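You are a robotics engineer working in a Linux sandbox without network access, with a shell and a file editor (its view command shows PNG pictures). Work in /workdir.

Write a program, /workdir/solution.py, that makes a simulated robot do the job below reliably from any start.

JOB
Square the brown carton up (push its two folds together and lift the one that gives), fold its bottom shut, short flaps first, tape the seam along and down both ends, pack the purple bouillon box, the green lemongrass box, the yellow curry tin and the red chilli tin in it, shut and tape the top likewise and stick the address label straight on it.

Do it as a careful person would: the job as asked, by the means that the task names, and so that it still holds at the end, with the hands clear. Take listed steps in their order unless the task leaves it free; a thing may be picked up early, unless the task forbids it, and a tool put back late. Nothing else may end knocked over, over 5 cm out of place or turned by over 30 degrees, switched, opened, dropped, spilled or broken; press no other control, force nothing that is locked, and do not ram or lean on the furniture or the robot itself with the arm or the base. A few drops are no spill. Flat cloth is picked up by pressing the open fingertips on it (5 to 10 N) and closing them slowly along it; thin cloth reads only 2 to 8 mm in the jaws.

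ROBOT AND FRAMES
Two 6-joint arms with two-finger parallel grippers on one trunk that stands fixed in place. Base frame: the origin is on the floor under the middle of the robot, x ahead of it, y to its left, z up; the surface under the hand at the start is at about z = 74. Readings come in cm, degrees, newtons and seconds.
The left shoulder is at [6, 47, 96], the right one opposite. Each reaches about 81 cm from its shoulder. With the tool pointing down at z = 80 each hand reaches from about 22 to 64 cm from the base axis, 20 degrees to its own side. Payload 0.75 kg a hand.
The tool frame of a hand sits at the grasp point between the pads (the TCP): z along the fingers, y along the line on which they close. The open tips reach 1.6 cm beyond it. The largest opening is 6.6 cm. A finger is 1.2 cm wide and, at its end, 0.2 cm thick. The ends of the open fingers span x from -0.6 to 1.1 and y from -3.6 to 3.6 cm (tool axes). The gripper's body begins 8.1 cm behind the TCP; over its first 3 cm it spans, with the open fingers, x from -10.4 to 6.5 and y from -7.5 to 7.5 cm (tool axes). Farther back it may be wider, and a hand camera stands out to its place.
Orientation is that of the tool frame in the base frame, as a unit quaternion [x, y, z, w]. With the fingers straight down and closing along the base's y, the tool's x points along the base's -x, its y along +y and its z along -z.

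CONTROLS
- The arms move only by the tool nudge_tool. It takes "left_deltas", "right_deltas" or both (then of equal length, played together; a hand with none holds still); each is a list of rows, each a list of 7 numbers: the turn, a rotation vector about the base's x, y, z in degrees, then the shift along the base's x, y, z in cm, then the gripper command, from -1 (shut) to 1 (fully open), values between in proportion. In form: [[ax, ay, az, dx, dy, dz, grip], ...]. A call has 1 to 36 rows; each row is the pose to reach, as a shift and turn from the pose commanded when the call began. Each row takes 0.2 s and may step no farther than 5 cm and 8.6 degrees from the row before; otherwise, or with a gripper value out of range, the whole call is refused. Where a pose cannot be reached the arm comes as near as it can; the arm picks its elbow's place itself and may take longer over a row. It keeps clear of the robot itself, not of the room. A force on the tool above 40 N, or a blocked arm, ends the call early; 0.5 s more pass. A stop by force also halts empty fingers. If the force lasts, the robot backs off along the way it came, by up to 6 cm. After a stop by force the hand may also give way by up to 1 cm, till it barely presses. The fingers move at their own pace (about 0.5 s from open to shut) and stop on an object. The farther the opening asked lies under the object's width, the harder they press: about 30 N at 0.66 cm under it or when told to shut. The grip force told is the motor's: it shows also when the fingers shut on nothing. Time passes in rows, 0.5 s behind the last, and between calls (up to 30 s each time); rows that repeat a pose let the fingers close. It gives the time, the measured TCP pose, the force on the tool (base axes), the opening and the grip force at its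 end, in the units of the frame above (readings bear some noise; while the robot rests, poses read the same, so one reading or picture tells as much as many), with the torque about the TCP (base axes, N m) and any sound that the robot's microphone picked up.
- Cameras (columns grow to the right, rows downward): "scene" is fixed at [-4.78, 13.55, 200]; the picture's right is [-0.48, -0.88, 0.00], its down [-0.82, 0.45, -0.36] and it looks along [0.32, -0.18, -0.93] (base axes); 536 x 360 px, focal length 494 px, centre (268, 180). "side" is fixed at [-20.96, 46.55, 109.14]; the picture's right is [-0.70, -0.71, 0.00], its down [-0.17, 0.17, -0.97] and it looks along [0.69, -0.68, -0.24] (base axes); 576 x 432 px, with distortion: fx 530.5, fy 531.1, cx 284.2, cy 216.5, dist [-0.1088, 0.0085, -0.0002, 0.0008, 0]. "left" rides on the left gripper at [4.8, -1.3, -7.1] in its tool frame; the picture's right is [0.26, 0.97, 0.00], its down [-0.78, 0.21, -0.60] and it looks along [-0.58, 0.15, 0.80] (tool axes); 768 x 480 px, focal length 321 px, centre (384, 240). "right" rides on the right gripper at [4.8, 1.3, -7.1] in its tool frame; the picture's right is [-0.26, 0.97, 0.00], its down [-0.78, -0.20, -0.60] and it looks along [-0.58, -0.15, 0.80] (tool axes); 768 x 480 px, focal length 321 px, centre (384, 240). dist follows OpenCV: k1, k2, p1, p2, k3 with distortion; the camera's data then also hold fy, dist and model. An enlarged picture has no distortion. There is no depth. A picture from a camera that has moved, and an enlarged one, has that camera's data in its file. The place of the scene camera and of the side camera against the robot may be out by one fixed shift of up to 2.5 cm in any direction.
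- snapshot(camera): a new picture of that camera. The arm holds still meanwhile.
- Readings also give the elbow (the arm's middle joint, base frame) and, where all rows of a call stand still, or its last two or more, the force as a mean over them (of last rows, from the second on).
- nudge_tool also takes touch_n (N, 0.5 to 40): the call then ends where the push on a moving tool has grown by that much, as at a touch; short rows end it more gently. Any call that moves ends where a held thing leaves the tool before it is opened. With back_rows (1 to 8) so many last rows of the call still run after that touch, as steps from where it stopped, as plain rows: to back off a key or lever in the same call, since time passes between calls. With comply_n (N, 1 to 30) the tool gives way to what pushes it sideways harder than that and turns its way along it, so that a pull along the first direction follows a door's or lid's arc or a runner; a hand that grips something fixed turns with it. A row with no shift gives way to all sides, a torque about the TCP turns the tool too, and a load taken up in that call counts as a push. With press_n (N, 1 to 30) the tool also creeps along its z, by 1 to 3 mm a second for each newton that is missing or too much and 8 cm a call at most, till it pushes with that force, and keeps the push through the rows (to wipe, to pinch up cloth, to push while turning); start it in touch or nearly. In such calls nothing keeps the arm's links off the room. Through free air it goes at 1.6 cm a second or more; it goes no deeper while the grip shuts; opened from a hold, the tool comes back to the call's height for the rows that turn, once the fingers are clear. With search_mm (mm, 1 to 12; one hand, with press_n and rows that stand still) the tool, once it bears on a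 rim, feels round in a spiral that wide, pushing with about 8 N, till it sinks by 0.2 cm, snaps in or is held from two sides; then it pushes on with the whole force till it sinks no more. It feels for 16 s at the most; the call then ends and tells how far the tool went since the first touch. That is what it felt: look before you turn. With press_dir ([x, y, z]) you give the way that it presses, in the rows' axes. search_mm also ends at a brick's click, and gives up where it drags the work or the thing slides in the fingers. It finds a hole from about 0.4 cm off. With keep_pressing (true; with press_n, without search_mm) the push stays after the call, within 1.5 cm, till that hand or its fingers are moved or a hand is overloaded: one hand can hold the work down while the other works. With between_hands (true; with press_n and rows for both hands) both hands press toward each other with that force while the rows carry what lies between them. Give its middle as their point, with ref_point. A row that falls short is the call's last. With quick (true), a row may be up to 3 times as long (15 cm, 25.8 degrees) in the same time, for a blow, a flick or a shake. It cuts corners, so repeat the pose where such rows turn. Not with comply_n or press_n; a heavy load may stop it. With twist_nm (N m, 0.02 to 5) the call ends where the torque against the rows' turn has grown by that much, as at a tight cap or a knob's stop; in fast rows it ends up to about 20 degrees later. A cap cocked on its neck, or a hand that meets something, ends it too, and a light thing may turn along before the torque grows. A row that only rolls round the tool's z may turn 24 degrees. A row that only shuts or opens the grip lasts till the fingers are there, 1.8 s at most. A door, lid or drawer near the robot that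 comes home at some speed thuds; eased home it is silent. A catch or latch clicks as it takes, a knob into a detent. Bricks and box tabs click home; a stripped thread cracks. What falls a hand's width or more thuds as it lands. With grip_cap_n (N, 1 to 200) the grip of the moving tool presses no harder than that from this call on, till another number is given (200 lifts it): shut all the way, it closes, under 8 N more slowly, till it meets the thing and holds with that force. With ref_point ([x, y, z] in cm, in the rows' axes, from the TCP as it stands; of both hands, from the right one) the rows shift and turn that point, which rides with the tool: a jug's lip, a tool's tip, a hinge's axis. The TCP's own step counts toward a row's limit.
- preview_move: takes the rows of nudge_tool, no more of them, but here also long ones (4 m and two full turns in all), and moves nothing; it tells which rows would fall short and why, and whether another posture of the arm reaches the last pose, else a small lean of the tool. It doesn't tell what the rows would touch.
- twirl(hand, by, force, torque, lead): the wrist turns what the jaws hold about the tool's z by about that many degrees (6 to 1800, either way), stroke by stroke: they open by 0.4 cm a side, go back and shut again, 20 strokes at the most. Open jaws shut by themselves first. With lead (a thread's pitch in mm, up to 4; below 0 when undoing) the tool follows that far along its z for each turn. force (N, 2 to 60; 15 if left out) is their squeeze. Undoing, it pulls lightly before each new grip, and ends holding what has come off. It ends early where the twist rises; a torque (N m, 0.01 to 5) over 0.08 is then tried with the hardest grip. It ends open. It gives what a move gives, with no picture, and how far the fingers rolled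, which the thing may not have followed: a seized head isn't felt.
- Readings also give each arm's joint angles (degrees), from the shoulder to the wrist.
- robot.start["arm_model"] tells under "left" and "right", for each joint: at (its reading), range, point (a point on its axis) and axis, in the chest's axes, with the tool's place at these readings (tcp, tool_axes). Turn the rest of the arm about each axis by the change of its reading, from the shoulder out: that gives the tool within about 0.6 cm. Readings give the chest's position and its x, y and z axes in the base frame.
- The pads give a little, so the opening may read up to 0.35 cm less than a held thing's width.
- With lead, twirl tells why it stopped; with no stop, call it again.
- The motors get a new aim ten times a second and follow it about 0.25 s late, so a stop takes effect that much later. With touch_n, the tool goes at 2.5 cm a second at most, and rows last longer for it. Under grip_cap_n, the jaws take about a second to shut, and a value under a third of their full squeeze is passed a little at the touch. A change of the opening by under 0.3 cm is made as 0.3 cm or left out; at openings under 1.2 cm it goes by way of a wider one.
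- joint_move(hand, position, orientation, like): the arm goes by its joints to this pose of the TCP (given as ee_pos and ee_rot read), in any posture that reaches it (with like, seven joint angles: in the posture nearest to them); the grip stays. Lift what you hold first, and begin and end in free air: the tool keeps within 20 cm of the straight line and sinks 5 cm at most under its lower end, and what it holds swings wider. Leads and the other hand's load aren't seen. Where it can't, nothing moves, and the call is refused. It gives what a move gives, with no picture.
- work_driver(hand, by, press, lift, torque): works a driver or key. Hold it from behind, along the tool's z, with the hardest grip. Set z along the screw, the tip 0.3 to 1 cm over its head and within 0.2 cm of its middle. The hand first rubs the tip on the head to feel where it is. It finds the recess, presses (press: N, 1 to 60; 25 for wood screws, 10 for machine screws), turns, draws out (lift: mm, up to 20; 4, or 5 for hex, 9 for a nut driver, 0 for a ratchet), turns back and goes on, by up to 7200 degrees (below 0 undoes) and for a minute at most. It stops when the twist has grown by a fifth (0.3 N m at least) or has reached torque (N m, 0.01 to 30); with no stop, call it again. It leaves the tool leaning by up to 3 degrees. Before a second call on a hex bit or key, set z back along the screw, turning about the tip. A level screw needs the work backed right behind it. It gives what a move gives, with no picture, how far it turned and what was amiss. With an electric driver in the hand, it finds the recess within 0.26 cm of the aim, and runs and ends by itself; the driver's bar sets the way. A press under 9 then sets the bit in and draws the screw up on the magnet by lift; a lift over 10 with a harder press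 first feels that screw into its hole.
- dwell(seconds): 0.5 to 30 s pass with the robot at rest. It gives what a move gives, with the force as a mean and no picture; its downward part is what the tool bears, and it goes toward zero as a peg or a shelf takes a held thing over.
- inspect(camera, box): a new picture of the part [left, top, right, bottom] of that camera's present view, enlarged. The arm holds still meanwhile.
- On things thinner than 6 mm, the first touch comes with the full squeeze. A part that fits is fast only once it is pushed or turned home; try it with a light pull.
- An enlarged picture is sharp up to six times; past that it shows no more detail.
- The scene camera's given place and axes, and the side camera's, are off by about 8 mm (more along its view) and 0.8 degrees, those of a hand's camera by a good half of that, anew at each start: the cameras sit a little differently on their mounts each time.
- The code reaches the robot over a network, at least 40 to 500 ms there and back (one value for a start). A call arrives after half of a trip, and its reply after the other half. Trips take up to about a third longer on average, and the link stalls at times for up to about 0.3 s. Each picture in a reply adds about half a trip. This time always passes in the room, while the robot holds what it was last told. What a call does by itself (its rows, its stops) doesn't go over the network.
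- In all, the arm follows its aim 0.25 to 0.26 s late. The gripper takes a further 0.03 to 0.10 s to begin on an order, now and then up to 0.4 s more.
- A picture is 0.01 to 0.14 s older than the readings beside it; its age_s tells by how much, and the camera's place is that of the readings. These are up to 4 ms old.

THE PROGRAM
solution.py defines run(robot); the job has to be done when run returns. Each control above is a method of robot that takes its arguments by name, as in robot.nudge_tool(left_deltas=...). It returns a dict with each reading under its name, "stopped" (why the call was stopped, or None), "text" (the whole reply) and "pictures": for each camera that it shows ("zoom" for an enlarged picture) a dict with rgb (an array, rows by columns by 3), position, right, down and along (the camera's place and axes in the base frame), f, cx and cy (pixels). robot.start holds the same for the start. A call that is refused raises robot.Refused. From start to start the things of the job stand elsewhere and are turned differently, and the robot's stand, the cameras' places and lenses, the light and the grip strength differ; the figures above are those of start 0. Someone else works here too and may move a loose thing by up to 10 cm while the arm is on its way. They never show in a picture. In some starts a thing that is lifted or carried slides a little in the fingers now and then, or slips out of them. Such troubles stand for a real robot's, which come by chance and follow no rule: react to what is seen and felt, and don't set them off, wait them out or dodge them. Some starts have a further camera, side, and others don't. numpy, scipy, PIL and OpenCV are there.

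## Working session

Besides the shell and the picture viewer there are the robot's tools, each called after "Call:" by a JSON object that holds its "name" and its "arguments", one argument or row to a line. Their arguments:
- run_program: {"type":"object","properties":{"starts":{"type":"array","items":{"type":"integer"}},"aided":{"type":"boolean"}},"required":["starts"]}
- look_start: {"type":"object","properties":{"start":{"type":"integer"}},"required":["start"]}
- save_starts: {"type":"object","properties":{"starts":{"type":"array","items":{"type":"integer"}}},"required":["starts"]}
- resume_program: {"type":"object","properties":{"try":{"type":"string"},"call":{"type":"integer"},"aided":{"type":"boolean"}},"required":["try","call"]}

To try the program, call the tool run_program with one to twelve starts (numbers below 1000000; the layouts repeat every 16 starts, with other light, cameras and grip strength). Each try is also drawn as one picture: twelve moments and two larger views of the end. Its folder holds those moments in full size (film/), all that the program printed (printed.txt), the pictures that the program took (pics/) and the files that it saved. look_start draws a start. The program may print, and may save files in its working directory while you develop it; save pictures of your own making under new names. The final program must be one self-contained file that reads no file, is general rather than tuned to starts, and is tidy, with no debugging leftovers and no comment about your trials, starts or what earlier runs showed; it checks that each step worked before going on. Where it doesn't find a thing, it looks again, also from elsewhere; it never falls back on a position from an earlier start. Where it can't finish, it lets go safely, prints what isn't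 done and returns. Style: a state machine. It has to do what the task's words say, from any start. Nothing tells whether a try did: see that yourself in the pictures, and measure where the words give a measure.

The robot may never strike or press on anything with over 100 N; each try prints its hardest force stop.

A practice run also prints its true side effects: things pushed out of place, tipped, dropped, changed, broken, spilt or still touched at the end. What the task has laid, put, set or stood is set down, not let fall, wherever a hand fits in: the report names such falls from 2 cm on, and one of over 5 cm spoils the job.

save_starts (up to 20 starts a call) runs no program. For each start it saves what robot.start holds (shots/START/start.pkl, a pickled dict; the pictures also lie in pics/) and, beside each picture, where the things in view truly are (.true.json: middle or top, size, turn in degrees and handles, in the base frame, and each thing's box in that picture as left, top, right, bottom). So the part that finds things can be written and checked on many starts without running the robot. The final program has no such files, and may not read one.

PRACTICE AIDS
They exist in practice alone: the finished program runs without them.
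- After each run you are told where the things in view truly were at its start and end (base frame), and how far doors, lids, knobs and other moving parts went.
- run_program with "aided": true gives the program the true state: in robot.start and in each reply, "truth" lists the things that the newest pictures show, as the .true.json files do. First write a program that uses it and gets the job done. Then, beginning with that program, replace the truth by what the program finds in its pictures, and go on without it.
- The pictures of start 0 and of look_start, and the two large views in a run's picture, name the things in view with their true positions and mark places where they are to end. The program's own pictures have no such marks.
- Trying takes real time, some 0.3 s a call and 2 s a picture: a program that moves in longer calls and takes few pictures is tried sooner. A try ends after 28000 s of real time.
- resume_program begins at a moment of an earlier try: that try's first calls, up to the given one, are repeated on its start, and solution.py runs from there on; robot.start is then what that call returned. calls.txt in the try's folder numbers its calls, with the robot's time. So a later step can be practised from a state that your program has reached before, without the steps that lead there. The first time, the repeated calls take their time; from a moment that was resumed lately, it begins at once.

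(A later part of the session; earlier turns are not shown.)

```bash
cd /workdir && wc -l src/*.py && cat build.py | head -80 && ls runs | tail -20
```

```text
   163 src/p1_geometry.py
   343 src/p2_arms.py
   276 src/p3_vision.py
   227 src/p4_things.py
   216 src/p5_bench.py
   805 src/p6_job.py
  2030 total
"""python3 build.py [final | key=value ...]"""
import sys,glob,re
src=''.join(open(f).read() for f in sorted(glob.glob('/workdir/src/p*.py')))
if sys.argv[1:]!=['final']:
    DEV={}
    for a in sys.argv[1:]:
        k,v=a.split('=',1)
        try: DEV[k]=eval(v) if k!='fix' else v
        except (NameError,SyntaxError): DEV[k]=v
    job=src[src.index('class Job(Bench)'):]
    states=sorted(n for n in set(re.findall(r"'(\w+)'",job)) if f'    def {n}(self):' in job)
    extra=open(f'/workdir/tmp/{DEV["x"]}.py').read()+'\nJob.experiment=experiment\n' if 'x' in DEV else ''
    if extra: states.append('experiment'); DEV['then']='experiment'
    src+='\n'+extra+f'\n\nDEV = {DEV!r}\nDEV_STATES = {states!r}\n'+open('/workdir/devhook.py').read()
    print(DEV,len(states),'states')
compile(src,'solution.py','exec'); open('/workdir/solution.py','w').write(src)
import runpy,os; os.chdir('/workdir/tmp'); runpy.run_path('/workdir/solution.py')
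108_start51
109_start51
110_start51
111_start51
112_start51
113_start51
114_start51
115_start51
116_start64
116_start65
116_start66
116_start67
116_start68
116_start69
116_start70
116_start71
116_start76
116_start77
116_start78
116_start79
```

```bash
cd /workdir && cat src/p6_job.py
```

```text
# ------------------------------------------------------------------- the job

TASKS = ('square the carton', 'fold its bottom', 'tape its bottom', 'pack the goods', 'fold its top', 'tape its top', 'stick the label on')
PINCH_U, SCOOP_TILT, SCOOP_DEPTH, TUBE, BENT = 13.0, 50, 2.3, 25.2, 7
GUN_ANGLE, TAPE_PUSH = 41, 3.5
PATIENCE = 22


class Job(Bench):
    """Each state is a method that does one step, checks it and names the next state."""

    # Where to go on after trouble in a state, if not in the same one.
    AFTER_TROUBLE = dict(calibrate='survey', stand_up='make_room', square='make_room', long_flaps='short_flaps',
                         fetch_gun='hold_shut', hang_gun='hold_shut', tape='hold_shut', return_gun='check_tape', check_tape='hold_shut')

    def __init__(self, robot):
        super().__init__(robot)
        self.done, self.depth, self.gun_home, self.gun_grip, self.sag = 0, None, None, None, None

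    def run(self, state='survey'):
        effort = {}
        while state:
            stage = state, self.done, len(self.packed)
            effort[stage] = effort.get(stage, 0) + 1
            if effort[stage] > PATIENCE:
                self.let_go()
                print('Not done: ' + ', '.join(TASKS[self.done:]) + '.')
                return
            try:
                state = getattr(self, state)()
            except (Trouble, self.hands.robot.Refused) as trouble:
                print(f'{state}: {trouble}')
                effort[stage] += 3
                self.let_go()
                state = self.AFTER_TROUBLE.get(state, state)
        print('The carton is packed, taped and labelled.')

    def let_go(self):
        """Put down what is held, open the hands and take them away; each part is tried whatever the others do."""
        def clear(arm):
            arm.held = np.zeros((0, 3))
            arm.goal = arm.pose
            arm.grip(min(OPEN, arm.width + 2.5), grip_cap_n=200)
            if self.hands.room(arm, arm.q) < 3 or arm.tip[2] < TABLE + 15:
                back = shifted(arm.goal, -4 * arm.goal[:3, 2])
                arm.move([back, shifted(back, Z * 6)], cm=1.5, loaded=True)
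        put_back, self.put_back = self.put_back, None
        for step in [put_back] * bool(put_back) + [lambda: clear(self.right), lambda: clear(self.left),
                                                   lambda: self.park(self.right), lambda: self.park(self.left)]:
            try:
                step()
            except (Trouble, self.hands.robot.Refused) as trouble:
                print(f'while letting go: {trouble}')

    # Looking round

    def survey(self):
        self.eyes.forget()
        self.hands.obstacles = {'unseen': [block(np.eye(4), (19, 85), (-100, 100), (0, 84))]}
        self.park(self.left, self.right)
        for view in self.views(self.flat.region, self.hands.arms):
            place = self.flat.seek(view)
            if place is not None:
                self.eyes.errors[30:] = place
                if self.eyes.calibrate(view if view.arm else self.eyes.scene(at(on_table(*place), FLAT_CARTON), 9), FLAT_CARTON):
                    return 'calibrate'
        raise Trouble('did not find the flat carton')

    def calibrate(self):
        """Picture the carton from widely different postures, which shows each joint's offset."""
        middle, rng = at(on_table(*self.eyes.errors[30:]), (7.5, 0, 0)), self.hands.rng
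        for arm in self.hands.arms:
            postures = []
            while len(postures) < 40:
                eye = middle + rng.uniform((max(-24, 21 - middle[0]), -25, 22), (14, 25, 38)) + Y * 8 * arm.sign
                T = arm.look_pose(eye, middle + rng.normal(0, (4, 4, 0)), heading(rng.uniform(0, 360)) + Z * rng.uniform(-0.3, 0.5))
                postures += [q for q in arm.postures(T) if arm.margin(q) > 8 and abs(q[3]) < 120 and self.hands.room(arm, q) > 5][:1]
            spread, chosen = np.array(postures) * (1, 1, 1, 0.6, 1, 0.3), [0]
            while len(chosen) < 9:
                chosen.append(int(np.linalg.norm(spread[:, None] - spread[chosen], axis=2).min(1).argmax()))
            fitted = 0
            while chosen:
                k = min(chosen, key=lambda k: np.abs(postures[k] - arm.q).sum())
                chosen.remove(k)
                arm.travel(postures[k])
                self.hands.call('dwell', seconds=0.5)
                fitted += self.eyes.calibrate(self.eyes.hand(arm, balance=True), FLAT_CARTON)
            self.park(arm)
            if fitted < 6:
                raise Trouble(f'the {arm.side} camera\'s pictures of the carton do not agree')
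        return 'take_stock'

    def take_stock(self):
        for things in ([self.flat], self.goods + [self.label], [self.gun]):
            self.locate(things, self.hands.arms)
        del self.hands.obstacles['unseen']
        self.edge = min(thing.points[:, 0].min() for thing in self.goods + [self.flat])
        self.border = min(22, max(good.points[:, 1].max() for good in self.goods) + 2.5)
        self.work = V(np.clip(self.edge + 11.5, 40, 41), -14.5, -46)
        return 'make_room'

    # Squaring the carton

    @staticmethod
    def scoop_pose(T, v, z):
        return T @ tip_pose(aim(tilt(Y, SCOOP_TILT), X), V(PINCH_U, v, z), 3.5)

    @staticmethod
    def raising(T, table, *stages):
        """Tool poses under the carton's near edge, by its angle, by how far its far edge has slid on and by the opening."""
        return [T @ pose(aim(tilt(Y, min(SCOOP_TILT, 92 - BENT - a)), X), V(PINCH_U, 12.7 + slid, table + 0.5) - TUBE * V(0, cosd(a), -sind(a)))
                @ pose(p=(0, -width / 2, SCOOP_DEPTH - TIP)) for a, slid, width in stages]

    def scoop_path(self, T):
        return [self.scoop_pose(T, -13.8, z) for z in (8, 0)] + self.raising(T, 0, (5, 0, OPEN), (45, 1, 0), (90, -13, 0))

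    def holding_down(self, T, blocks):
        """The left hand's way down onto the flat carton, as near to the right hand as it reaches, or None."""
        for x, y in ((3, -2), (1, -3), (-1, -4), (-3, -4)):
            p = at(T, (x, y, 1.2))
            for lean in (25, 35, 44):
                path = [tip_pose(aim(tilt((p - self.left.shoulder) * (1, 1, 0), lean), -Z), p + Z * z) for z in (7, 0)]
                if self.hands.allows(self.left, path, blocks, OPEN):
                    return path
        return None

    def sweep(self, place):
        """Places that the flat carton passes on its way to a new one."""
        return [place_of(blend(self.flat.posed(self.flat.place) @ pose(p=7.5 * X), on_table(*place) @ pose(p=7.5 * X), t) @ pose(p=-7.5 * X))
                for t in np.linspace(0, 1, 5)]

    def in_the_way(self, blocks):
        return [good for good in self.goods if distance(blocks, at(good.pose, good.hull)).min() < 0.4]

    def scoop_place(self):
        """The nearest place of the flat carton at which the right hand has room to scoop it up."""
        rim = grid(*self.flat.extents[0][:2], (1, 1), 9)[::9]
        fixed, now = self.gun.blocks() + self.label.blocks(), at(self.flat.pose, rim)
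        low, high = np.minimum(now.min(0), (0, -49, 0)), np.maximum(now.max(0), (63, 20, 99))
        room = min(0.8, distance(fixed, now).min() - 0.05)
        moves = [(np.hypot(x, y) + 0.3 * abs(a), x, y, a) for x in np.arange(-9, 18, 1.5) for y in np.arange(-12, 13, 1.5) for a in range(-24, 41, 4)]
        best = None
        for cost, x, y, a in sorted(moves):
            if best and cost > best[0]:
                break
            middle = at(self.flat.pose, 7.5 * X) + (x, y, 0)
            place = place_of(pose(turn(Z, self.flat.place[2] + a), middle) @ pose(p=-7.5 * X))
            T, spare = on_table(*place), 0.9 * (cost > 0)
            start = self.scoop_pose(T, -13.8, 0)
            hand = at(start, self.right.shapes[-1])
            if min(start[0, 3] - self.edge + 1.5, distance(FURNITURE[1:], hand).min() + 0.3, distance(fixed, hand).min() - 0.5) < spare:
                continue
            hold = self.right.plan(self.scoop_path(T))[0] > 5 + spare * 3 and self.holding_down(shifted(T, V(1, -1, 0) * (0.4 + 0.6 * spare)), fixed)
            if not hold:
                continue
            way = self.sweep(place)
            swept = np.vstack([at(on_table(*p), rim) for p in way])
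            if distance(fixed, swept).min() > room and (swept >= low - 0.1).all() and (swept <= high + 0.1).all():
                blocks = [b for p in way[1:] if cost > 0 for b in self.flat.blocks(p)]
                blocks += [block(T, (2, 22), (-28, -12), (0, 5)), block(hold[1], (-3, 8), (-4, 4), (-12, -6))]
                cost += 7 * len(self.in_the_way(blocks))
                if not best or cost < best[0]:
                    best = cost, place, blocks
        if not best:
            raise Trouble('no room to pick the carton up')
        return best[1:]

    def make_room(self):
        """Clear the goods from where the carton is worked on, and draw it to where it can be picked up."""
        self.park(self.left, self.right)
        self.locate([self.flat] + self.goods, self.hands.arms)
        place, needed = self.scoop_place()
        needed += [block(on_table(*self.work), (-15, 15), (-15, 15), (0, 18), 15)]
        blocking = self.in_the_way(needed) or [good for good in self.goods if not self.gettable(good, good.place)]
        if blocking:
            if not any(self.move_aside(good, needed) for good in blocking):
                raise Trouble('no free place for the goods')
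            return 'make_room'
        if norm(place - self.flat.place) < 0.1:
            return 'stand_up'
        arm, old = self.right, self.flat.place
        away = bearing(at(self.flat.pose, 7.5 * X) - arm.shoulder) - old[2]
        K = tip_pose(aim(tilt(heading(away), 15), -heading(away)), V(7.5, 0, 1.0))
        arm.grip(OPEN, hold=0)
        arm.goto([shifted(self.flat.pose @ K, Z * 6), on_table(*place) @ K])
        self.sight(self.flat, arm)
        arm.move(shifted(self.flat.pose @ K, Z * 1.0))
        arm.feel(-Z, 3)
        sink = arm.goal[2, 3] - (self.flat.pose @ K)[2, 3] - 0.3
        arm.move([shifted(on_table(*p) @ K, Z * sink) for p in self.sweep(place)], cm=1, deg=3, loaded=True)
        arm.shift(Z * 7, loaded=True)
        self.park(arm)
        self.locate([self.flat], self.hands.arms)
        if norm(self.flat.place - place) > 0.7 * norm(old - place) + 0.7:
            raise Trouble('the carton did not follow the hand')
        return 'make_room'

    def stand_up(self):
        """While the left hand holds the carton down, slide a finger under its back flap; raise it on its far edge and grip it."""
        left, arm = self.hands.arms
        self.hands.move({}, {left: OPEN, arm: OPEN}, hold=0)
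        arm.goto(self.scoop_path(self.flat.pose))
        self.sight(self.flat, arm)
        hold = self.holding_down(self.flat.pose, self.hands.blocks(['carton']))
        if not hold:
            raise Trouble('no place to hold the carton down')
        left.goto(hold)
        left.move(shifted(hold[1], Z * 0.8), cm=2)
        left.feel(-Z, 3.5)
        press = -Z * 2.3 + unit((left.shoulder - left.tip) * (1, 1, 0)) * 1.3
        left.shift(press, cm=0.8, loaded=True)
        self.sight(self.flat, arm)
        T = self.flat.pose
        arm.move(self.scoop_pose(T, -13.8, 0.8), cm=2)
        table = at(arm.feel(-Z, 3), (0, 3.5, TIP))[2] - TABLE
        scoop = lambda *steps: [self.scoop_pose(T, v, table + z) for v, z in steps]
        arm.move(scoop((-13.8, 0.25), (-11.8, 0.3)), cm=0.35, loaded=True)
        arm.move(scoop((-11.5, 1.8), (-10.7, 4.5)), cm=0.4, hold=10, loaded=True)
        arm.move(scoop((-11.3, 1.0), (-10.3, 0.7)), cm=0.7, loaded=True)
        if arm.lag @ T[:3, 1] > 0.9:
            raise Trouble('the finger did not get under the flap')
        left.move([shifted(left.goal, -1.3 * press), shifted(left.goal, Z * 10 - press)], cm=1.5, loaded=True)
        self.park(left)
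        stages = [(a, a / 45, np.interp(a, (10, 33, 37), (OPEN, 1.3, 0))) for a in np.linspace(6, 39, 18)]
        stages += stages[-1:] * 3
        arm.play(self.raising(T, table, *stages), [width for *_, width in stages], loaded=True)
        if not 0.06 < arm.width < 0.55:
            raise Trouble('the back flap is not between the fingers')
        rise = self.raising(T, table, (55, -2, 0), (70, -7, 0), (90, -13, 0))
        arm.move([shifted(R, Z * z) for R, z in zip(rise, (1, 2.5, 2.5))], cm=2, loaded=True, carrying=True)
        arm.shift(Z * (TABLE + TUBE - 1.5 - arm.tip[2]), cm=0.7, loaded=True)
        arm.grip(1.4)
        arm.shift(-Z * 2.3, cm=0.6, loaded=True)
        arm.grip(0, hold=2)
        if arm.width < 0.06:
            raise Trouble('missed the flap')
        self.depth = TABLE + TUBE - arm.tip[2]
        del self.hands.obstacles['carton']
        return 'square'

    def square(self):
        """With the carton in the air, push its left fold round until the creases stay square; then set it down."""
        left, right = self.hands.arms
        tip_level = TABLE + TUBE - self.depth
        back = pose(turn(Z, -45), (40.3, -13, TABLE + 7))
        held = lambda T: T @ tip_pose(aim(tilt(-Y, BENT), X), V(0, (FLAP - self.depth) * sind(BENT), tip_level - TABLE))
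        right.move([shifted(blend(right.goal, held(back), 0.15), Z * 5), held(back)], carrying=True)
        self.hands.obstacles['carton'] = [block(back, (-25, 14), (-1.5, 1.5), (0, TUBE))]

        def post(angle, off=0.0):
            along, out = -heading(angle), heading(angle + 90)
            pointing = -60 + 0.45 * (wrap(bearing(-out) - 45) + 60)
            return tip_pose(aim(heading(pointing), -Z), at(back, -9 * X + 11 * along + (0.4 + off) * out + Z * (TUBE - 9)))
        left.grip(0, hold=0)
        left.goto([shifted(post(0, 8), Z * 6), post(0, 6)] + [post(a) for a in range(0, 140, 20)])
        left.move([post(0, 6), post(0, 1)])
        self.box, first = Box((0, 0, -45), 88, False), 0
        for _ in range(3):
            left.move([post(a) for a in np.linspace(first, 152, 12)], cm=2, hold=5, loaded=True)
            left.move([post(a) for a in np.linspace(152, 85, 6)[1:]] + [post(80, 3)], loaded=True)
            first = 80
        left.move(post(80, 8))
        down = on_table(*self.work) @ pose(p=(-2, 6.8, 0))
        self.hands.move({left: shifted(left.goal, V(-3, 14, 4)), right: held(down)}, cm=1.5, loaded=True)
        right.grip(4)
        right.move(down @ tip_pose(aim(tilt(Y, 20), X), Z * (TUBE + 3)), loaded=True)
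        self.box = Box(self.work, 88, False)
        self.note(self.box)
        self.park(left, right)
        self.see_box()
        if abs(self.box.state[3] - 90) > 9:
            raise Trouble('the carton is not square')
        self.done = 1
        return 'short_flaps'

    # Folding

    def pinch_flap(self, arm, k, x, leans, goal=None, angles=()):
        """Take hold of a flap in a way that lets the hand carry the carton to a goal and turn the flap to the angles.
        Gives the tool's pose in the hinge's frame as a function of the flap's angle."""
< truncated lines 283-505 >
...elf.right, at(inv(self.gun_grip), ROLLER)
        arm.move([shifted(self.with_gun(*w), self.sag) for w in waypoints], cm=cm, deg=deg, loaded=True, carrying=True)
        if not borne:
            self.sag = at(arm.goal, roller) - at(arm.pose, roller)

    def hear(self, sound, otherwise):
        if sound not in self.hands.heard:
            raise Trouble(otherwise)

    def dab(self, x, z, lean, push):
        """Tap the roller briskly on an end wall; gives what is heard."""
        side = np.sign(x)
        self.roll((x + 2.2 * side, z, lean), cm=1.5, deg=5)
        self.roll((x, z, lean, -side * push), borne=True, cm=4.8, deg=8.4)
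        heard = self.hands.heard
        self.roll((x + 2.2 * side, z, lean), borne=True, cm=2, deg=5)
        return heard + self.hands.heard

    def stick(self, x, levels, lean):
        """Dab at each level; where the tape is not heard to take, again with new aim, harder and nearer to the tail's middle."""
        push, taken = TAPE_PUSH, False
        for level, tries in zip(levels, (6, 3, 1)):
            for k in range(tries):
                if k:
                    self.see_gun()
                if 'rip' in self.dab(x, level + np.clip(-3.4 - level, -0.2 * k, 0.2 * k), lean, push + k):
                    push, taken = push + k, True
                    break
            if not taken:
                raise Trouble('the tape does not stick to the wall')

    def tape(self):
        """Lay the tape up the right wall, along the seam and down the left wall, then tip the blade into it.
        Tape that is being laid is heard ripping off its roll."""
        left, end = self.left, 11 + BOARD + 1.2
        self.roll((end + 2.5, -3.5, -6), cm=1.5, deg=4)
        self.stick(end, (-4.5, -1.7), -6)
        self.roll((end + 1, 2.5, 0), (10, 2.4, 5), cm=1.2)
        self.see_box(left, needed=False)
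        self.see_gun()
        self.roll((10, -1, 5), (1, -1, 5), borne=True)
        self.hear('rip', 'the tape did not stick to the seam')
        top = self.box.pose @ pose(p=Z * self.box.top)
        brace = lambda camera, y, z: top @ tip_pose(aim(tilt(V(0.9, -1, 0), 45), camera * V(1, 0.9, 0)), V(-4, y, z), camera * OPEN / 2)
        way = lambda camera: [brace(camera, 11, 7), brace(camera, 8, 2.5), brace(camera, 5.3, 1.2), brace(camera, 5.8, -3.8)]
        left.move([shifted(left.goal, Z * 8), shifted(left.goal, top[:3, :3] @ V(-4, 6, 11))], OPEN, cm=1.5, loaded=True)
        camera = left.choose((1, -1), way)
        left.goto(way(camera))
        left.move(way(camera)[1:], cm=1.2, loaded=True)
        self.see_box(left, needed=False)
        self.roll((-10.4, -1, 8), (-10.4, 1.8, 8), borne=True)
        self.roll((-end - 2.2, 1.8, 58), cm=2, deg=5)
        self.see_gun()
        self.stick(-end, (-1.4, -3.2, -4.2), 58)
        for lean in (45, 38, 31, 24, 16):
            self.roll((-end, -4.4, lean, 3.2), borne=True)
            if 'snap' in self.hands.heard:
                break
        self.hear('snap', 'the blade did not cut the tape')
        self.roll((-14.5, -4.5, 35), (-15, 2.5, 42), cm=1.5, deg=6)
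        left.move(way(camera)[2::-1], loaded=True)
        return 'return_gun'

    def lay_gun(self):
        """Set the gun's nose on the table where it lay, and lower the handle."""
        arm, home = self.right, self.gun_home
        if arm.width < 1.4:
            raise Trouble('the gun has slipped from the hand')
        x = at(inv(self.box.pose), at(arm.pose @ inv(self.gun_grip), ROLLER))[0]
        out = min(4, 46 - norm((home[:3, 3] - arm.shoulder)[:2]))
        lay = [shifted(home, home[:3, 0] * s + Z * (z - 3)) for s, z in
               ((out, 26), (out, 19.5), (out - 3.4, 16.3), (out - 6.5, 12), ((out - 6.5) / 2, 7.3), (0, 3.2))]
        over = [self.with_gun(max(x, -11), 4, 25 * (x < 0)), self.with_gun(max(x, 0), 4, 0), self.with_gun(14, 4, 0)]
        arm.move(over + self.gun_lift(home)[-2:2:-1] + lay[:1], deg=8, loaded=True, carrying=True)
        arm.move(lay[1:], cm=1.5, loaded=True, carrying=True)
        arm.held = np.zeros((0, 3))
        arm.grip(OPEN)
        arm.shift(Z * 11, loaded=True)
        self.gun.place, self.gun_home = place_of(home @ pose(np.diag([1, -1, -1]), HANDLE * (-1, 1, 0))), None
        self.note(self.gun)

    def return_gun(self):
        self.park(self.left)
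        self.put_back = None
        self.lay_gun()
        self.park(self.right)
        self.locate([self.gun], [self.right])
        return 'check_tape'

    def check_tape(self):
        box = self.box
        self.see_box()
        seam = at(box.pose, [(x, y, box.top) for x in np.arange(-10.5, 11, 0.5) for y in (-0.7, 0.7)])
        aside = box.pose[:3, 1] * 4.7
        shares = [coverage(self.eyes.scene(box.points), seam, aside)]
        self.hands.move({}, {arm: OPEN for arm in self.hands.arms}, hold=0)
        for arm in self.hands.arms:
            end = at(box.pose, [(-11.35 * arm.sign, y, box.top - z) for z in (0.8, 1.6, 2.4, 3.2) for y in (-0.7, 0.7)])
            sides = [box.pose[:3, :3] @ V(-x * arm.sign, y, 14) for x in (11, 16) for y in (-6, 0, 6)]
            shares.append(coverage(self.peek(arm, end.mean(0), sides), end, aside))
            self.park(arm)
        if None in shares or shares[0] < 0.93 or min(shares) < 0.85:
            raise Trouble('the tape does not cover the seam and both ends')
        self.done = 6 if box.upright else 3
        return 'stick_label' if box.upright else 'turn_over'

    def hold_shut(self):
        """After trouble with the taping: press the long flaps down again for another strip."""
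        box, left = self.box, self.left
        box.known = {LEFT, RIGHT}
        self.see_box()
        press = lambda x, z: box.pose @ tip_pose(aim(tilt(X, 45), -X), V(x, 0, box.top + z))
        left.grip(OPEN, hold=0)
        left.goto([press(-5, 8), press(-6.3, -3)])
        left.move([press(-5, 0.5), press(-6.3, -3)], cm=1, hold=3, loaded=True)
        self.check_shut()
        self.see_box(left)
        return 'fetch_gun'

    # Turning over and packing

    def turn_over(self):
        """Clasp two opposite edges, roll the carton over about the line between the hands and set it down."""
        box, corner = self.box, V(11.35 - 3.3 * sind(40), 3.3 * cosd(40) - 7.85, 0)
        spot, last = V(self.work[0], self.work[1] + 1.5), -88
        self.see_box()

        def clasp(arm, middle, line, roll, pitch, press):
            B = pose(turn(heading(line), roll) @ turn(Z, line - bearing(corner)), middle)
            inward = arm.sign * heading(-40)
            R = B[:3, :3] @ aim(inward, Z)
            return tip_pose(turn(np.cross(Z, R[:, 2]), 90 - pitch) @ R, at(B, -arm.sign * corner + inward * press))

        def legs(way):
            a, b, c = at(box.pose, Z * 11.5), V(43, -8, TABLE + 23), V(*spot, TABLE + 6.4)
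            line = box.state[2] + bearing(corner)
            return [[(a + Z * 5, line, 0, 50, -5.5), (a, line, 0, 50, -4.5)], [(a, line, 0, 50, 1.3)],
                    [(a + Z * 5, line, 0, 50, 1.3), (b, -85, 0, 90, 1.6)], [(b, -85, way * r, 90, 1.6) for r in range(30, 181, 30)],
                    [(c + Z * 7, last, 180, 50, 1.3), (c, last, 180, 50, 1.3)],
                    [(c, last, 180, 50, -1), (c + Z * 2, last, 180, 48, -4.5), (c + Z * 8, last, 180, 48, -7)]]
        path = lambda arm, way: [clasp(arm, *x) for leg in legs(way) for x in leg]
        way = max((1, -1), key=lambda way: min(arm.plan(path(arm, way))[0] for arm in self.hands.arms))
        self.hands.move({}, {arm: OPEN for arm in self.hands.arms}, hold=0)
        for arm in self.hands.arms:
            arm.goto(path(arm, way))
        self.see_box(*self.hands.arms)
        for k, (leg, cm) in enumerate(zip(legs(way), (2, 1, 2, 2, 1.5, 1.5))):
            self.hands.move({arm: [clasp(arm, *x) for x in leg] for arm in self.hands.arms}, cm=cm, deg=6, loaded=k > 0)
        self.box = Box((*spot, last + bearing(corner)), 90, True)
        self.note(self.box)
        return 'open_top'

    def open_top(self):
        """Bend the long flaps outward, so that the hand fits in."""
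        left, right = self.hands.arms
        box = self.box
        self.park(left, right)
        self.see_box()
        self.centre_box()
        pinches = {right: (FRONT, self.pinch_flap(right, FRONT, 3, (-30, -15, 0, 15, 30), angles=(-55,))),
                   left: (BACK, self.pinch_flap(left, BACK, 5, (45,), angles=(-55,)))}
        flare = lambda angles, r=5.3, **how: self.hands.move(
            {arm: [box.hinge(k) @ shifted(pinch(a, r), Y * min(0, a + 20) / 15 * (arm is left)) for a in angles]
             for arm, (k, pinch) in pinches.items()}, loaded=True, **how)
        flare((-20, -37, -55), deg=5, hold=6)
        flare((-37, -24))
        self.hands.move({}, {left: 4, right: 4}, loaded=True)
        flare((-24,), 12.5)
        box.flaps[[FRONT, BACK]] = -24
        self.note(box)
        self.park(left, right)
        self.see_box()
        if box.flaps[[FRONT, BACK]].max() > -14:
            raise Trouble('the top does not stay open')
        return 'pack'

    def packing_path(self, good, K, facing, roll):
        """Tool poses down into the carton: the boxes lie side by side in its middle, clear of the short flaps' swing,
        and each tin stands on a box. The hand rolls to reach a side while its body stays between the flaps."""
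        pitch = min(0, 15 - np.degrees(np.arccos(-K[2, 2])))
        path = []
        for z, share in ((19.5 - good.level, 0), (8, 0), (4, 1), (0, 1)):
            T = pose(turn(X, roll * good.row * share) @ turn(Z, facing) @ turn(Y, pitch) @ turn(Z, -bearing(K[:3, 0])))
            foot = V(0, (3.7 if good.round else 3.25) * good.row * share, good.level + z - at(T, good.hull)[:, 2].min())
            path.append(self.box.pose @ shifted(T, foot) @ K)
        return path

    def pack(self):
        arm, box, good = self.right, self.box, self.loose[0]
        self.park(self.left, self.right)
        self.see_box()
        if self.find_inside(good, arm, glance=True):
            return 'pack' if self.loose else 'short_flaps'
        self.locate(self.loose, self.hands.arms)
        grasps = list(self.packing_grasps(good, good.place))
        if not grasps:
            self.bring_in_reach(good)
            return 'pack'
        K = arm.choose(grasps, lambda K: [good.pose @ K])
        self.take(good, arm, K)
        good.level = self.floor_for(good)

        def worth(how):
            path = self.packing_path(good, K, *how)
            hand = np.vstack([at(T, arm.shapes[round(good.width + 1)]) for T in dense(path, 1.5)])
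            return box.room_inside(hand) - how[1] / 50 + min(arm.plan(path)[0], 5)
        try:
            how = max([(facing, roll) for facing in (0, 180) for roll in range(8, 21, 2)], key=worth)
            arm.goto(self.packing_path(good, K, *how))
            self.check_grip(good, arm)
            self.see_box(arm)
            path = self.packing_path(good, K, *how)
            arm.move(path[0])
            arm.settle(path[0], 1)
            path = [shifted(T, arm.lag) for T in path]
            arm.move(path[1], cm=2, carrying=True)
            arm.move(path[2:], cm=1.2, loaded=True, carrying=True)
            if arm.lag[2] < -1:
                path[2:] = [shifted(T, box.pose[:3, 1] * 0.7 * good.row) for T in path[2:]]
                arm.move(path[2:], cm=1.2, loaded=True, carrying=True)
        finally:
            good.level = 0.0
        self.release(good, arm)
        arm.move(path[2::-1], cm=2, loaded=True)
        if not self.find_inside(good, arm):
            raise Trouble(f'the {good.name} is not in the carton')
        return 'pack' if self.loose else 'short_flaps'

    def floor_for(self, good):
        return 2 * BOARD + sum(g.height for g in self.packed if g.row == good.row)

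    def find_inside(self, good, arm, glance=False):
        """Look into the carton for a good; one that is found there counts as packed."""
        x, y = self.box.state[:2]
        target = V(x, y, TABLE + 3)
        view = self.eyes.scene(self.box.points) if glance else self.peek(arm, target, [Z * 31 + heading(a) * 2 for a in (0, 180)])
        good.level = self.floor_for(good)
        place = good.seek(view, (x - 10, x + 10, y - 10, y + 10))
        if place is None or (np.abs(at(inv(self.box.pose), V(*place[:2], 0))[:2]) > (10, 6.5)).any():
            good.level = 0.0
            return False
        good.place = place
        good.fit([view], place)
        self.hands.obstacles.pop(good.name, None)
        self.packed.append(good)
        self.done = 3 if self.loose else 4
        return True

    # The label

    def stick_label(self):
        """Draw the label off its feeder, lay it along the back flap and dab it down with the other hand."""
        left, right = self.hands.arms
        box, label = self.box, self.label
        self.see_box()
        self.locate([label], self.hands.arms)
        flat_hand = aim(tilt(X, 65), -Y)
        end = lambda x, z=0.0: label.pose @ tip_pose(flat_hand, V(x - 5.7, 0, 7.5 + z))
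        left.grip(3.5, hold=0)
        left.goto([end(-5, 3), end(-3), end(1.3), end(-8, 15)])
        self.sight(label, left)
        left.move(end(-2.5))
        left.settle(end(-2.5), 1)
        left.shift(label.pose[:3, 0] * 3.8, cm=1)
        left.grip(0)
        left.move([end(-2, 1.5), end(-6, 6), end(-8, 15)], cm=0.9, loaded=True)
        top = lambda: box.pose @ pose(p=(0, 3, box.top))
        lay = lambda x, z: top() @ tip_pose(flat_hand, V(x, 0, z))
        dab = lambda x, z: top() @ tip_pose(aim(tilt(V(-1, 1, 0), 25), -Y), V(x, 0, z))
        right.grip(0, hold=0)
        right.goto([dab(11, 9), dab(3, 0), dab(-4, 0)])
        left.held = grid((-4, 4), (-7, 7), (2, 12), 3)
        left.goto([lay(-2.5, 13), lay(-4.4, 0.6)])
        self.see_box(right, needed=False)
        left.move(lay(-2.5, 11))
        left.move([lay(-2.5, 6.3), lay(-3.5, 4), lay(-4.4, 0.6)], cm=0.8, loaded=True)
        left.held = np.zeros((0, 3))
        right.move([dab(3.8, 3), dab(3.8, -0.6), dab(3.8, -0.6), dab(3.8, 1.5), dab(0, 1.5), dab(0, -0.6)], cm=1.2, loaded=True)
        left.grip(0.8)
        left.move(lay(-8, 1.2), cm=0.5, loaded=True)
        left.move(lay(-14, 6))
        for x in (-2.5, -4.6):
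            right.move([shifted(right.goal, Z * 2.1), dab(x, 1.5), dab(x, -0.6)], cm=1.2, loaded=True)
        right.shift(Z * 8, loaded=True)
        self.park(left, right)
        return 'check_label'

    def check_label(self):
        box, label = self.box, self.label
        self.see_box()
        label.level = box.top - 7.5
        if not label.fit([self.eyes.scene(box.points)], place_of(box.pose @ pose(p=3 * Y)), 2.0, 25):
            raise Trouble('the label is not on the carton')
        if abs(wrap(label.place[2] - box.state[2])) > 6:
            raise Trouble('the label is askew')
        self.done = 7
        return None


def run(robot):
    Job(robot).run()
```

```bash
cd /workdir && sed -n 280,510p src/p6_job.py
```

```text
    def pinch_flap(self, arm, k, x, leans, goal=None, angles=()):
        """Take hold of a flap in a way that lets the hand carry the carton to a goal and turn the flap to the angles.
        Gives the tool's pose in the hinge's frame as a function of the flap's angle."""
        hinge, a0 = self.box.hinge(k), self.box.flaps[k]
        then = hinge if goal is None else on_table(*goal) @ inv(self.box.pose) @ hinge
        path = lambda how: ([hinge @ flap_pinch(a0, *how, r, x) for r in (10.5, 5.3)]
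                            + [then @ flap_pinch(a, *how, 5.3, x) for a in (a0, *angles)])
        how = arm.choose([(camera, lean) for camera in (1, -1) for lean in leans], path)
        arm.grip(5, hold=0)
        arm.goto(path(how))
        self.see_box(arm)
        arm.move(self.box.hinge(k) @ flap_pinch(self.box.flaps[k], *how, 5.3, x), cm=1.5)
        arm.grip(0)
        if arm.width < 0.06:
            raise Trouble('missed the flap')
        return lambda a, r=5.3: flap_pinch(a, *how, r, x)

    def centre_box(self):
        """Slide the carton by its front flap to where both hands can work on it."""
        box, arm = self.box, self.right
        if norm(box.state[:2] - self.work[:2]) < 1.5 and abs(wrap(box.state[2] - self.work[2])) < 5.5:
            return
        pinch = self.pinch_flap(arm, FRONT, 3, (-30, -15, 0, 15, 30), self.work)
        start, K = box.pose, inv(box.pose) @ arm.goal
        arm.move([blend(start, on_table(*self.work), t) @ K for t in np.linspace(0, 1, 7)[1:]], cm=2, loaded=True)
        box.state[:3] = self.work
        arm.grip(3)
        arm.move(box.hinge(FRONT) @ pinch(box.flaps[FRONT], 12), loaded=True)
        self.see_box(arm)

    def short_flaps(self):
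        """Fold each short flap right round to its wall, so that it stays level; the other hand steadies the carton."""
        left, right = self.hands.arms
        box = self.box
        if box.flaps[FRONT] > 30:
            return 'long_flaps'
        self.see_box()
        self.centre_box()
        if RIGHT in box.known:
            pinch = self.pinch_flap(right, RIGHT, 0, (0,), angles=(50,))
            hinge = box.hinge(RIGHT)
            box.known.remove(RIGHT)
            right.move([hinge @ pinch(a) for a in (17, 34, 50)], deg=6, hold=2, loaded=True)
            right.move([hinge @ pinch(a) for a in (35, 20)], hold=0, loaded=True)
            right.grip(OPEN, hold=0)
            right.move(shifted(hinge @ pinch(10), Z * 4.5), loaded=True)
            box.flaps[RIGHT] = 20
            self.see_box(right)
        self.hands.move({}, {left: OPEN, right: OPEN}, hold=0)
        ready = lambda camera, first, out: [fingertip(on_flap(first, r, 1.2, -1.5 * camera), camera, out) for r in (10.5, 5.6)]
        stop = lambda camera, off: fingertip(V(-1.5 * camera, -0.45 - off, -1.2), camera, 35)
        first = {LEFT: min(box.flaps[LEFT], 0) - 8, RIGHT: min(box.flaps[RIGHT], 20) - 8}
        paths = {(right, RIGHT): lambda c: ready(c, first[RIGHT], 20) + [T for _, T, _ in tuck(c, first[RIGHT], 20)],
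                 (left, LEFT): lambda c: [shifted(stop(c, 3), Z * 3), stop(c, 0)] + [T for _, T, _ in tuck(c, first[LEFT], 35)]}
        camera = {}
        for (arm, k), path in paths.items():
            placed = lambda c: [box.hinge(k) @ T for T in path(c)]
            camera[k] = arm.choose((1, -1), placed)
            arm.goto(placed(camera[k]))
        self.see_box(left, right)
        self.hands.move({left: [box.hinge(LEFT) @ stop(camera[LEFT], off) for off in (2, 0)],
                         right: box.hinge(RIGHT) @ ready(camera[RIGHT], first[RIGHT], 20)[1]}, cm=1.5)
        if right.lag[2] < -1.2:
            box.flaps[RIGHT] = 0
            raise Trouble('a finger has landed on the right flap')
        way_back, blocked = {}, False
        for arm, k, out in ((right, RIGHT, 20), (left, LEFT, 35)):
            if arm is left:
                box.flaps[RIGHT] = 90
                self.see_box(left, needed=False)
                box.known.clear()
                left.move([box.hinge(k) @ T for T in (stop(camera[k], 1.5), ready(camera[k], first[k], out)[1])], loaded=True)
            rows = [(a, box.hinge(k) @ T, width) for a, T, width in tuck(camera[k], first[k], out)]
            _, poses, widths = zip(*rows + rows[-1:] * 4)
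            arm.play(poses, widths, loaded=True)
            for _ in range(2):
                if arm.pose[2, 3] - poses[-1][2, 3] > 0.8:
                    arm.grip(widths[-1] + 1.4)
                    arm.move(poses[-1], cm=0.6, loaded=True)
                    arm.grip(widths[-1], hold=3)
            blocked |= arm.lag[2] < -2.2
            rows = [row[1:] for row in rows[::-1] if row[0] >= 88]
            way_back[arm] = rows + [(shifted(rows[-1][0], Z * z), OPEN) for z in (2, 4, 6, 7)]
        self.hands.call('dwell', seconds=4)
        self.hands.play({arm: [T for T, _ in rows] for arm, rows in way_back.items()},
                        {arm: [w for _, w in rows] for arm, rows in way_back.items()}, loaded=True)
        box.flaps[[LEFT, RIGHT]] = 87
        self.hands.move({left: shifted(left.goal, Z * 3 - 7 * box.hinge(LEFT)[:3, 1]), right: shifted(right.goal, Z * 2 - 5 * box.hinge(RIGHT)[:3, 1] - 2 * box.pose[:3, 1])})
        views = self.see_box(left, right)
        box.flaps[[LEFT, RIGHT]] = [box.short_flap_angle(k, views) for k in (LEFT, RIGHT)]
        LOG('    short flaps', box.flaps)
        if blocked or box.flaps[[LEFT, RIGHT]].min() < 78:
            raise Trouble('a short flap does not stay down')
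        return 'long_flaps'

    def long_flaps(self):
        """The left hand holds the back flap while the right one shuts the front flap; then it shuts its own and holds both down."""
        left, right = self.hands.arms
        box = self.box

        def front(a, off=0.1):
            p = on_flap(a, np.interp(a, (50, 90), (5.5, 5.3)), off, 1.5) + give(a, 2.2)
            return box.hinge(FRONT) @ fingertip(p, -1, np.interp(a, (50, 90), (22, 28)))

        def back(p, roll, width):
            R = aim(tilt(-X, 45), X)
            return box.hinge(BACK) @ tip_pose(turn(X, -roll) @ R, p + 5 * X, -np.sign(R[1, 1]) * width / 2)
        pinch = lambda a: back(on_flap(a, 5.3, -BOARD / 2) + Y * max(a, 0) / 60, a, 0)
        push = [(V(0, y, z), roll, width) for y, z, roll, width in
                ((6.1, 2.3, 54, 0.9), (6.5, 2.0, 48, 1.5), (6.9, 1.7, 42, 2.1), (7.1, 1.3, 36, 2.7), (7.1, 0.9, 30, 3.3), (7.1, 0.4, 24, 3.9),
                 (7.0, -0.1, 18, 4.5), (6.8, -0.7, 12, 4.5), (6.5, -1.3, 6, 4.5), (6.1, -2.0, 0, 4.5), (5.6, -2.6, 0, 4.5), (5.3, -3, 0, 4.5))]
        box.flaps[[FRONT, BACK]] = np.minimum(box.flaps[[FRONT, BACK]], 50)
        self.centre_box()
        self.hands.move({}, {left: 5, right: OPEN}, hold=0)
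        a, b = min(box.flaps[FRONT], 45), min(box.flaps[BACK], 45)
        right.goto([front(a, 4), front(a), front(45), front(90)])
        left.goto([pinch(b) @ pose(p=-6.5 * Z), pinch(b), pinch(60), back(*push[-1])])
        self.see_box(left, right)
        a, b = min(box.flaps[FRONT], 45), min(box.flaps[BACK], 45)
        self.hands.move({left: pinch(b), right: front(a, 1.5)}, cm=1.5)
        left.grip(0)
        if left.width < 0.06:
            raise Trouble('missed the back flap')
        b = min(b, 2)
        left.move(pinch(b), loaded=True)
        right.move([front(x) for x in np.r_[np.arange(a, 88, 15), 90, 96]], cm=0.8, loaded=True)
        if norm(right.lag) > 2.5:
            raise Trouble('the front flap is stuck')
        box.flaps[[FRONT, BACK]] = 90, b
        self.see_box(left, needed=False)
        self.hands.move({left: [pinch(x) for x in (15, 30, 45, 60)], right: front(96)}, deg=6, loaded=True)
        box.flaps[BACK] = 30
        push += push[-1:] * 3
        left.play([back(*row) for row in push], [width for *_, width in push], loaded=True)
        box.flaps[BACK] = 90
        self.check_shut()
        right.shift(Z * 10 - 3 * box.pose[:3, 1], loaded=True)
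        self.note(box)
        self.park(right)
        self.see_box(left)
        self.done = 5 if box.upright else 2
        return 'fetch_gun'

    def check_shut(self):
        """The left hand, which presses on both flaps, must have come to rest astride the seam at the height of shut flaps."""
        if abs(self.left.tip[2] - TABLE - self.box.top - 0.2) > 1 or abs(self.left.lag @ self.box.pose[:3, 1]) > 1.8:
            raise Trouble('the long flaps are not shut')
        self.box.flaps[:], self.box.known = 90, {FRONT, RIGHT, BACK, LEFT}

    # Taping

    def gun_lift(self, home):
        """From the grip on the lying gun's handle: up, half round so that the camera is below, and tilted out."""
        arm, box = self.right, self.box
        grip, R = home[:3, 3], home[:3, :3]
        aside = at(box.pose, (19, -3, box.top + 22))
        first, last = bearing(grip - arm.shoulder), bearing(aside - arm.shoulder)
        above = lambda t: arm.shoulder + heading(first + t * (last - first)) * 38 + Z * 21
        path = [pose(R, grip + (above(0) - grip) * (1 - cosd(a), 1 - cosd(a), sind(a))) for a in (20, 40, 60, 90)]
        total = (box.state[2] - 90 - bearing(R[:, 0])) % 360 - 360 * (wrap(bearing(R[:, 0]) - first) < 0)
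        path += [pose(turn(Z, total * k / 4) @ R, above(k / 8)) for k in range(1, 5)]
        return path + [pose(box.pose[:3, :3] @ aim(tilt(Y, 55), -Y), aside)]

    def fetch_gun(self):
        """Lift the gun by its handle, so that it hangs nose down. After a slip it still goes back to where it first lay."""
        arm, gun = self.right, self.gun
        self.locate([gun], [arm])
        grip = lambda T, twist: T @ pose(aim(-Z, heading(twist)), HANDLE + Z * (GUN_LEVEL + 0.1))
        path = lambda twist: [shifted(grip(gun.pose, twist), Z * 9), grip(gun.pose, twist)] + self.gun_lift(grip(gun.pose, twist))
        twist = max(range(-16, 17, 2), key=lambda twist: min(arm.plan(path(twist))[0], 4) - abs(twist) / 10)
        arm.grip(OPEN, hold=0)
        arm.goto(path(twist))
        self.sight(gun, arm)
        arm.move(grip(gun.pose, twist), cm=1.5)
        arm.grip(0, grip_cap_n=200)
        if not 1.4 < arm.width < 3:
            raise Trouble('missed the gun\'s handle')
        if self.gun_home is None:
            self.gun_home = grip(gun.pose, twist)
        self.gun_grip, self.put_back = pose(aim(V(cosd(GUN_ANGLE), 0, -sind(GUN_ANGLE)), X), HANDLE - Z * 0.4), self.lay_gun
        arm.move(path(twist)[2:], deg=8, loaded=True, carrying=True)
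        del self.hands.obstacles[gun.name]
        return 'hang_gun'

    def hang_gun(self):
        """Measure how the gun hangs; in a lighter grip, swivel it to the angle at which the arm reaches both ends of the carton."""
        arm, wrist = self.right, pose(p=-HAND * Z)
        show = self.with_gun(17, 2.5, 3)
        for swivels in range(3):
            arm.move(show, cm=2.5, deg=4, hold=3, loaded=True, carrying=True)
            if not self.see_gun(range(-30, 57, 2)):
                raise Trouble('cannot see how the gun hangs')
            miss = np.degrees(np.arccos(self.gun_grip[0, 2])) - GUN_ANGLE
            if abs(miss) < 5 or swivels == 2:
                break
            arm.grip(0, grip_cap_n=6)
            arm.move(show @ wrist @ pose(turn(Y, 15 * np.sign(miss) - 2)) @ inv(wrist), deg=3, hold=3, loaded=True, carrying=True)
            arm.grip(0, grip_cap_n=200)
            self.gun_grip = self.gun_grip @ pose(turn(Y, miss))
        self.sag = np.zeros(3)
        self.roll((17, 2.5, 3), cm=1.5)
        self.see_gun()
        return 'tape'

    def with_gun(self, x, z, lean, push=0.0):
        """Tool pose that sets the roller at x and z and has it push along the seam; arm, wrist and pads give under that."""
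        T = gun_pose(x, z, lean) @ self.gun_grip
        moment = push * (T[2, 3] - z) + 1.6 * (x - T[0, 3])
        return self.box.pose @ pose(turn(Y, -0.06 * moment) @ T[:3, :3], T[:3, 3] + V(0.39 * push, 0.14 * abs(push), self.box.top))

    def see_gun(self, swivels=(0, -3, 3)):
        """Fit the gun's pose in the hand, starting from the likeliest of some turns about the line between the pads; tells whether it is seen."""
        tool, G = self.right.pose, inv(self.gun_grip)
        views = [self.eyes.hand(self.left), self.eyes.scene(at(tool @ G, GUN_TAPE), 8)]
        model = lambda x: at(tool @ nudged(x, np.zeros(3)) @ G, GUN_TAPE)
        start = likeliest(views, 'tape', model, [V(0, 0, 0, 0, a, 0) for a in sorted(swivels, key=abs)])
        fit = Fit(views, 'tape', model, start, (0.4, 0.3, 0.4, 1.5, 3, 1.5), 16)
        seen = fit.share > 0.17 and fit.count > 20
        if seen:
            self.gun_grip = inv(nudged(fit.x, np.zeros(3)) @ G)
            self.right.held = at(inv(self.gun_grip), GUN_TAPE.reshape(-1, 3)[::3])
        return seen

    def roll(self, *waypoints, borne=False, cm=0.6, deg=3):
        """Move the roller through places given as for with_gun; unless the carton bears it, note how far it trails."""
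        arm, roller = self.right, at(inv(self.gun_grip), ROLLER)
        arm.move([shifted(self.with_gun(*w), self.sag) for w in waypoints], cm=cm, deg=deg, loaded=True, carrying=True)
        if not borne:
            self.sag = at(arm.goal, roller) - at(arm.pose, roller)

    def hear(self, sound, otherwise):
```

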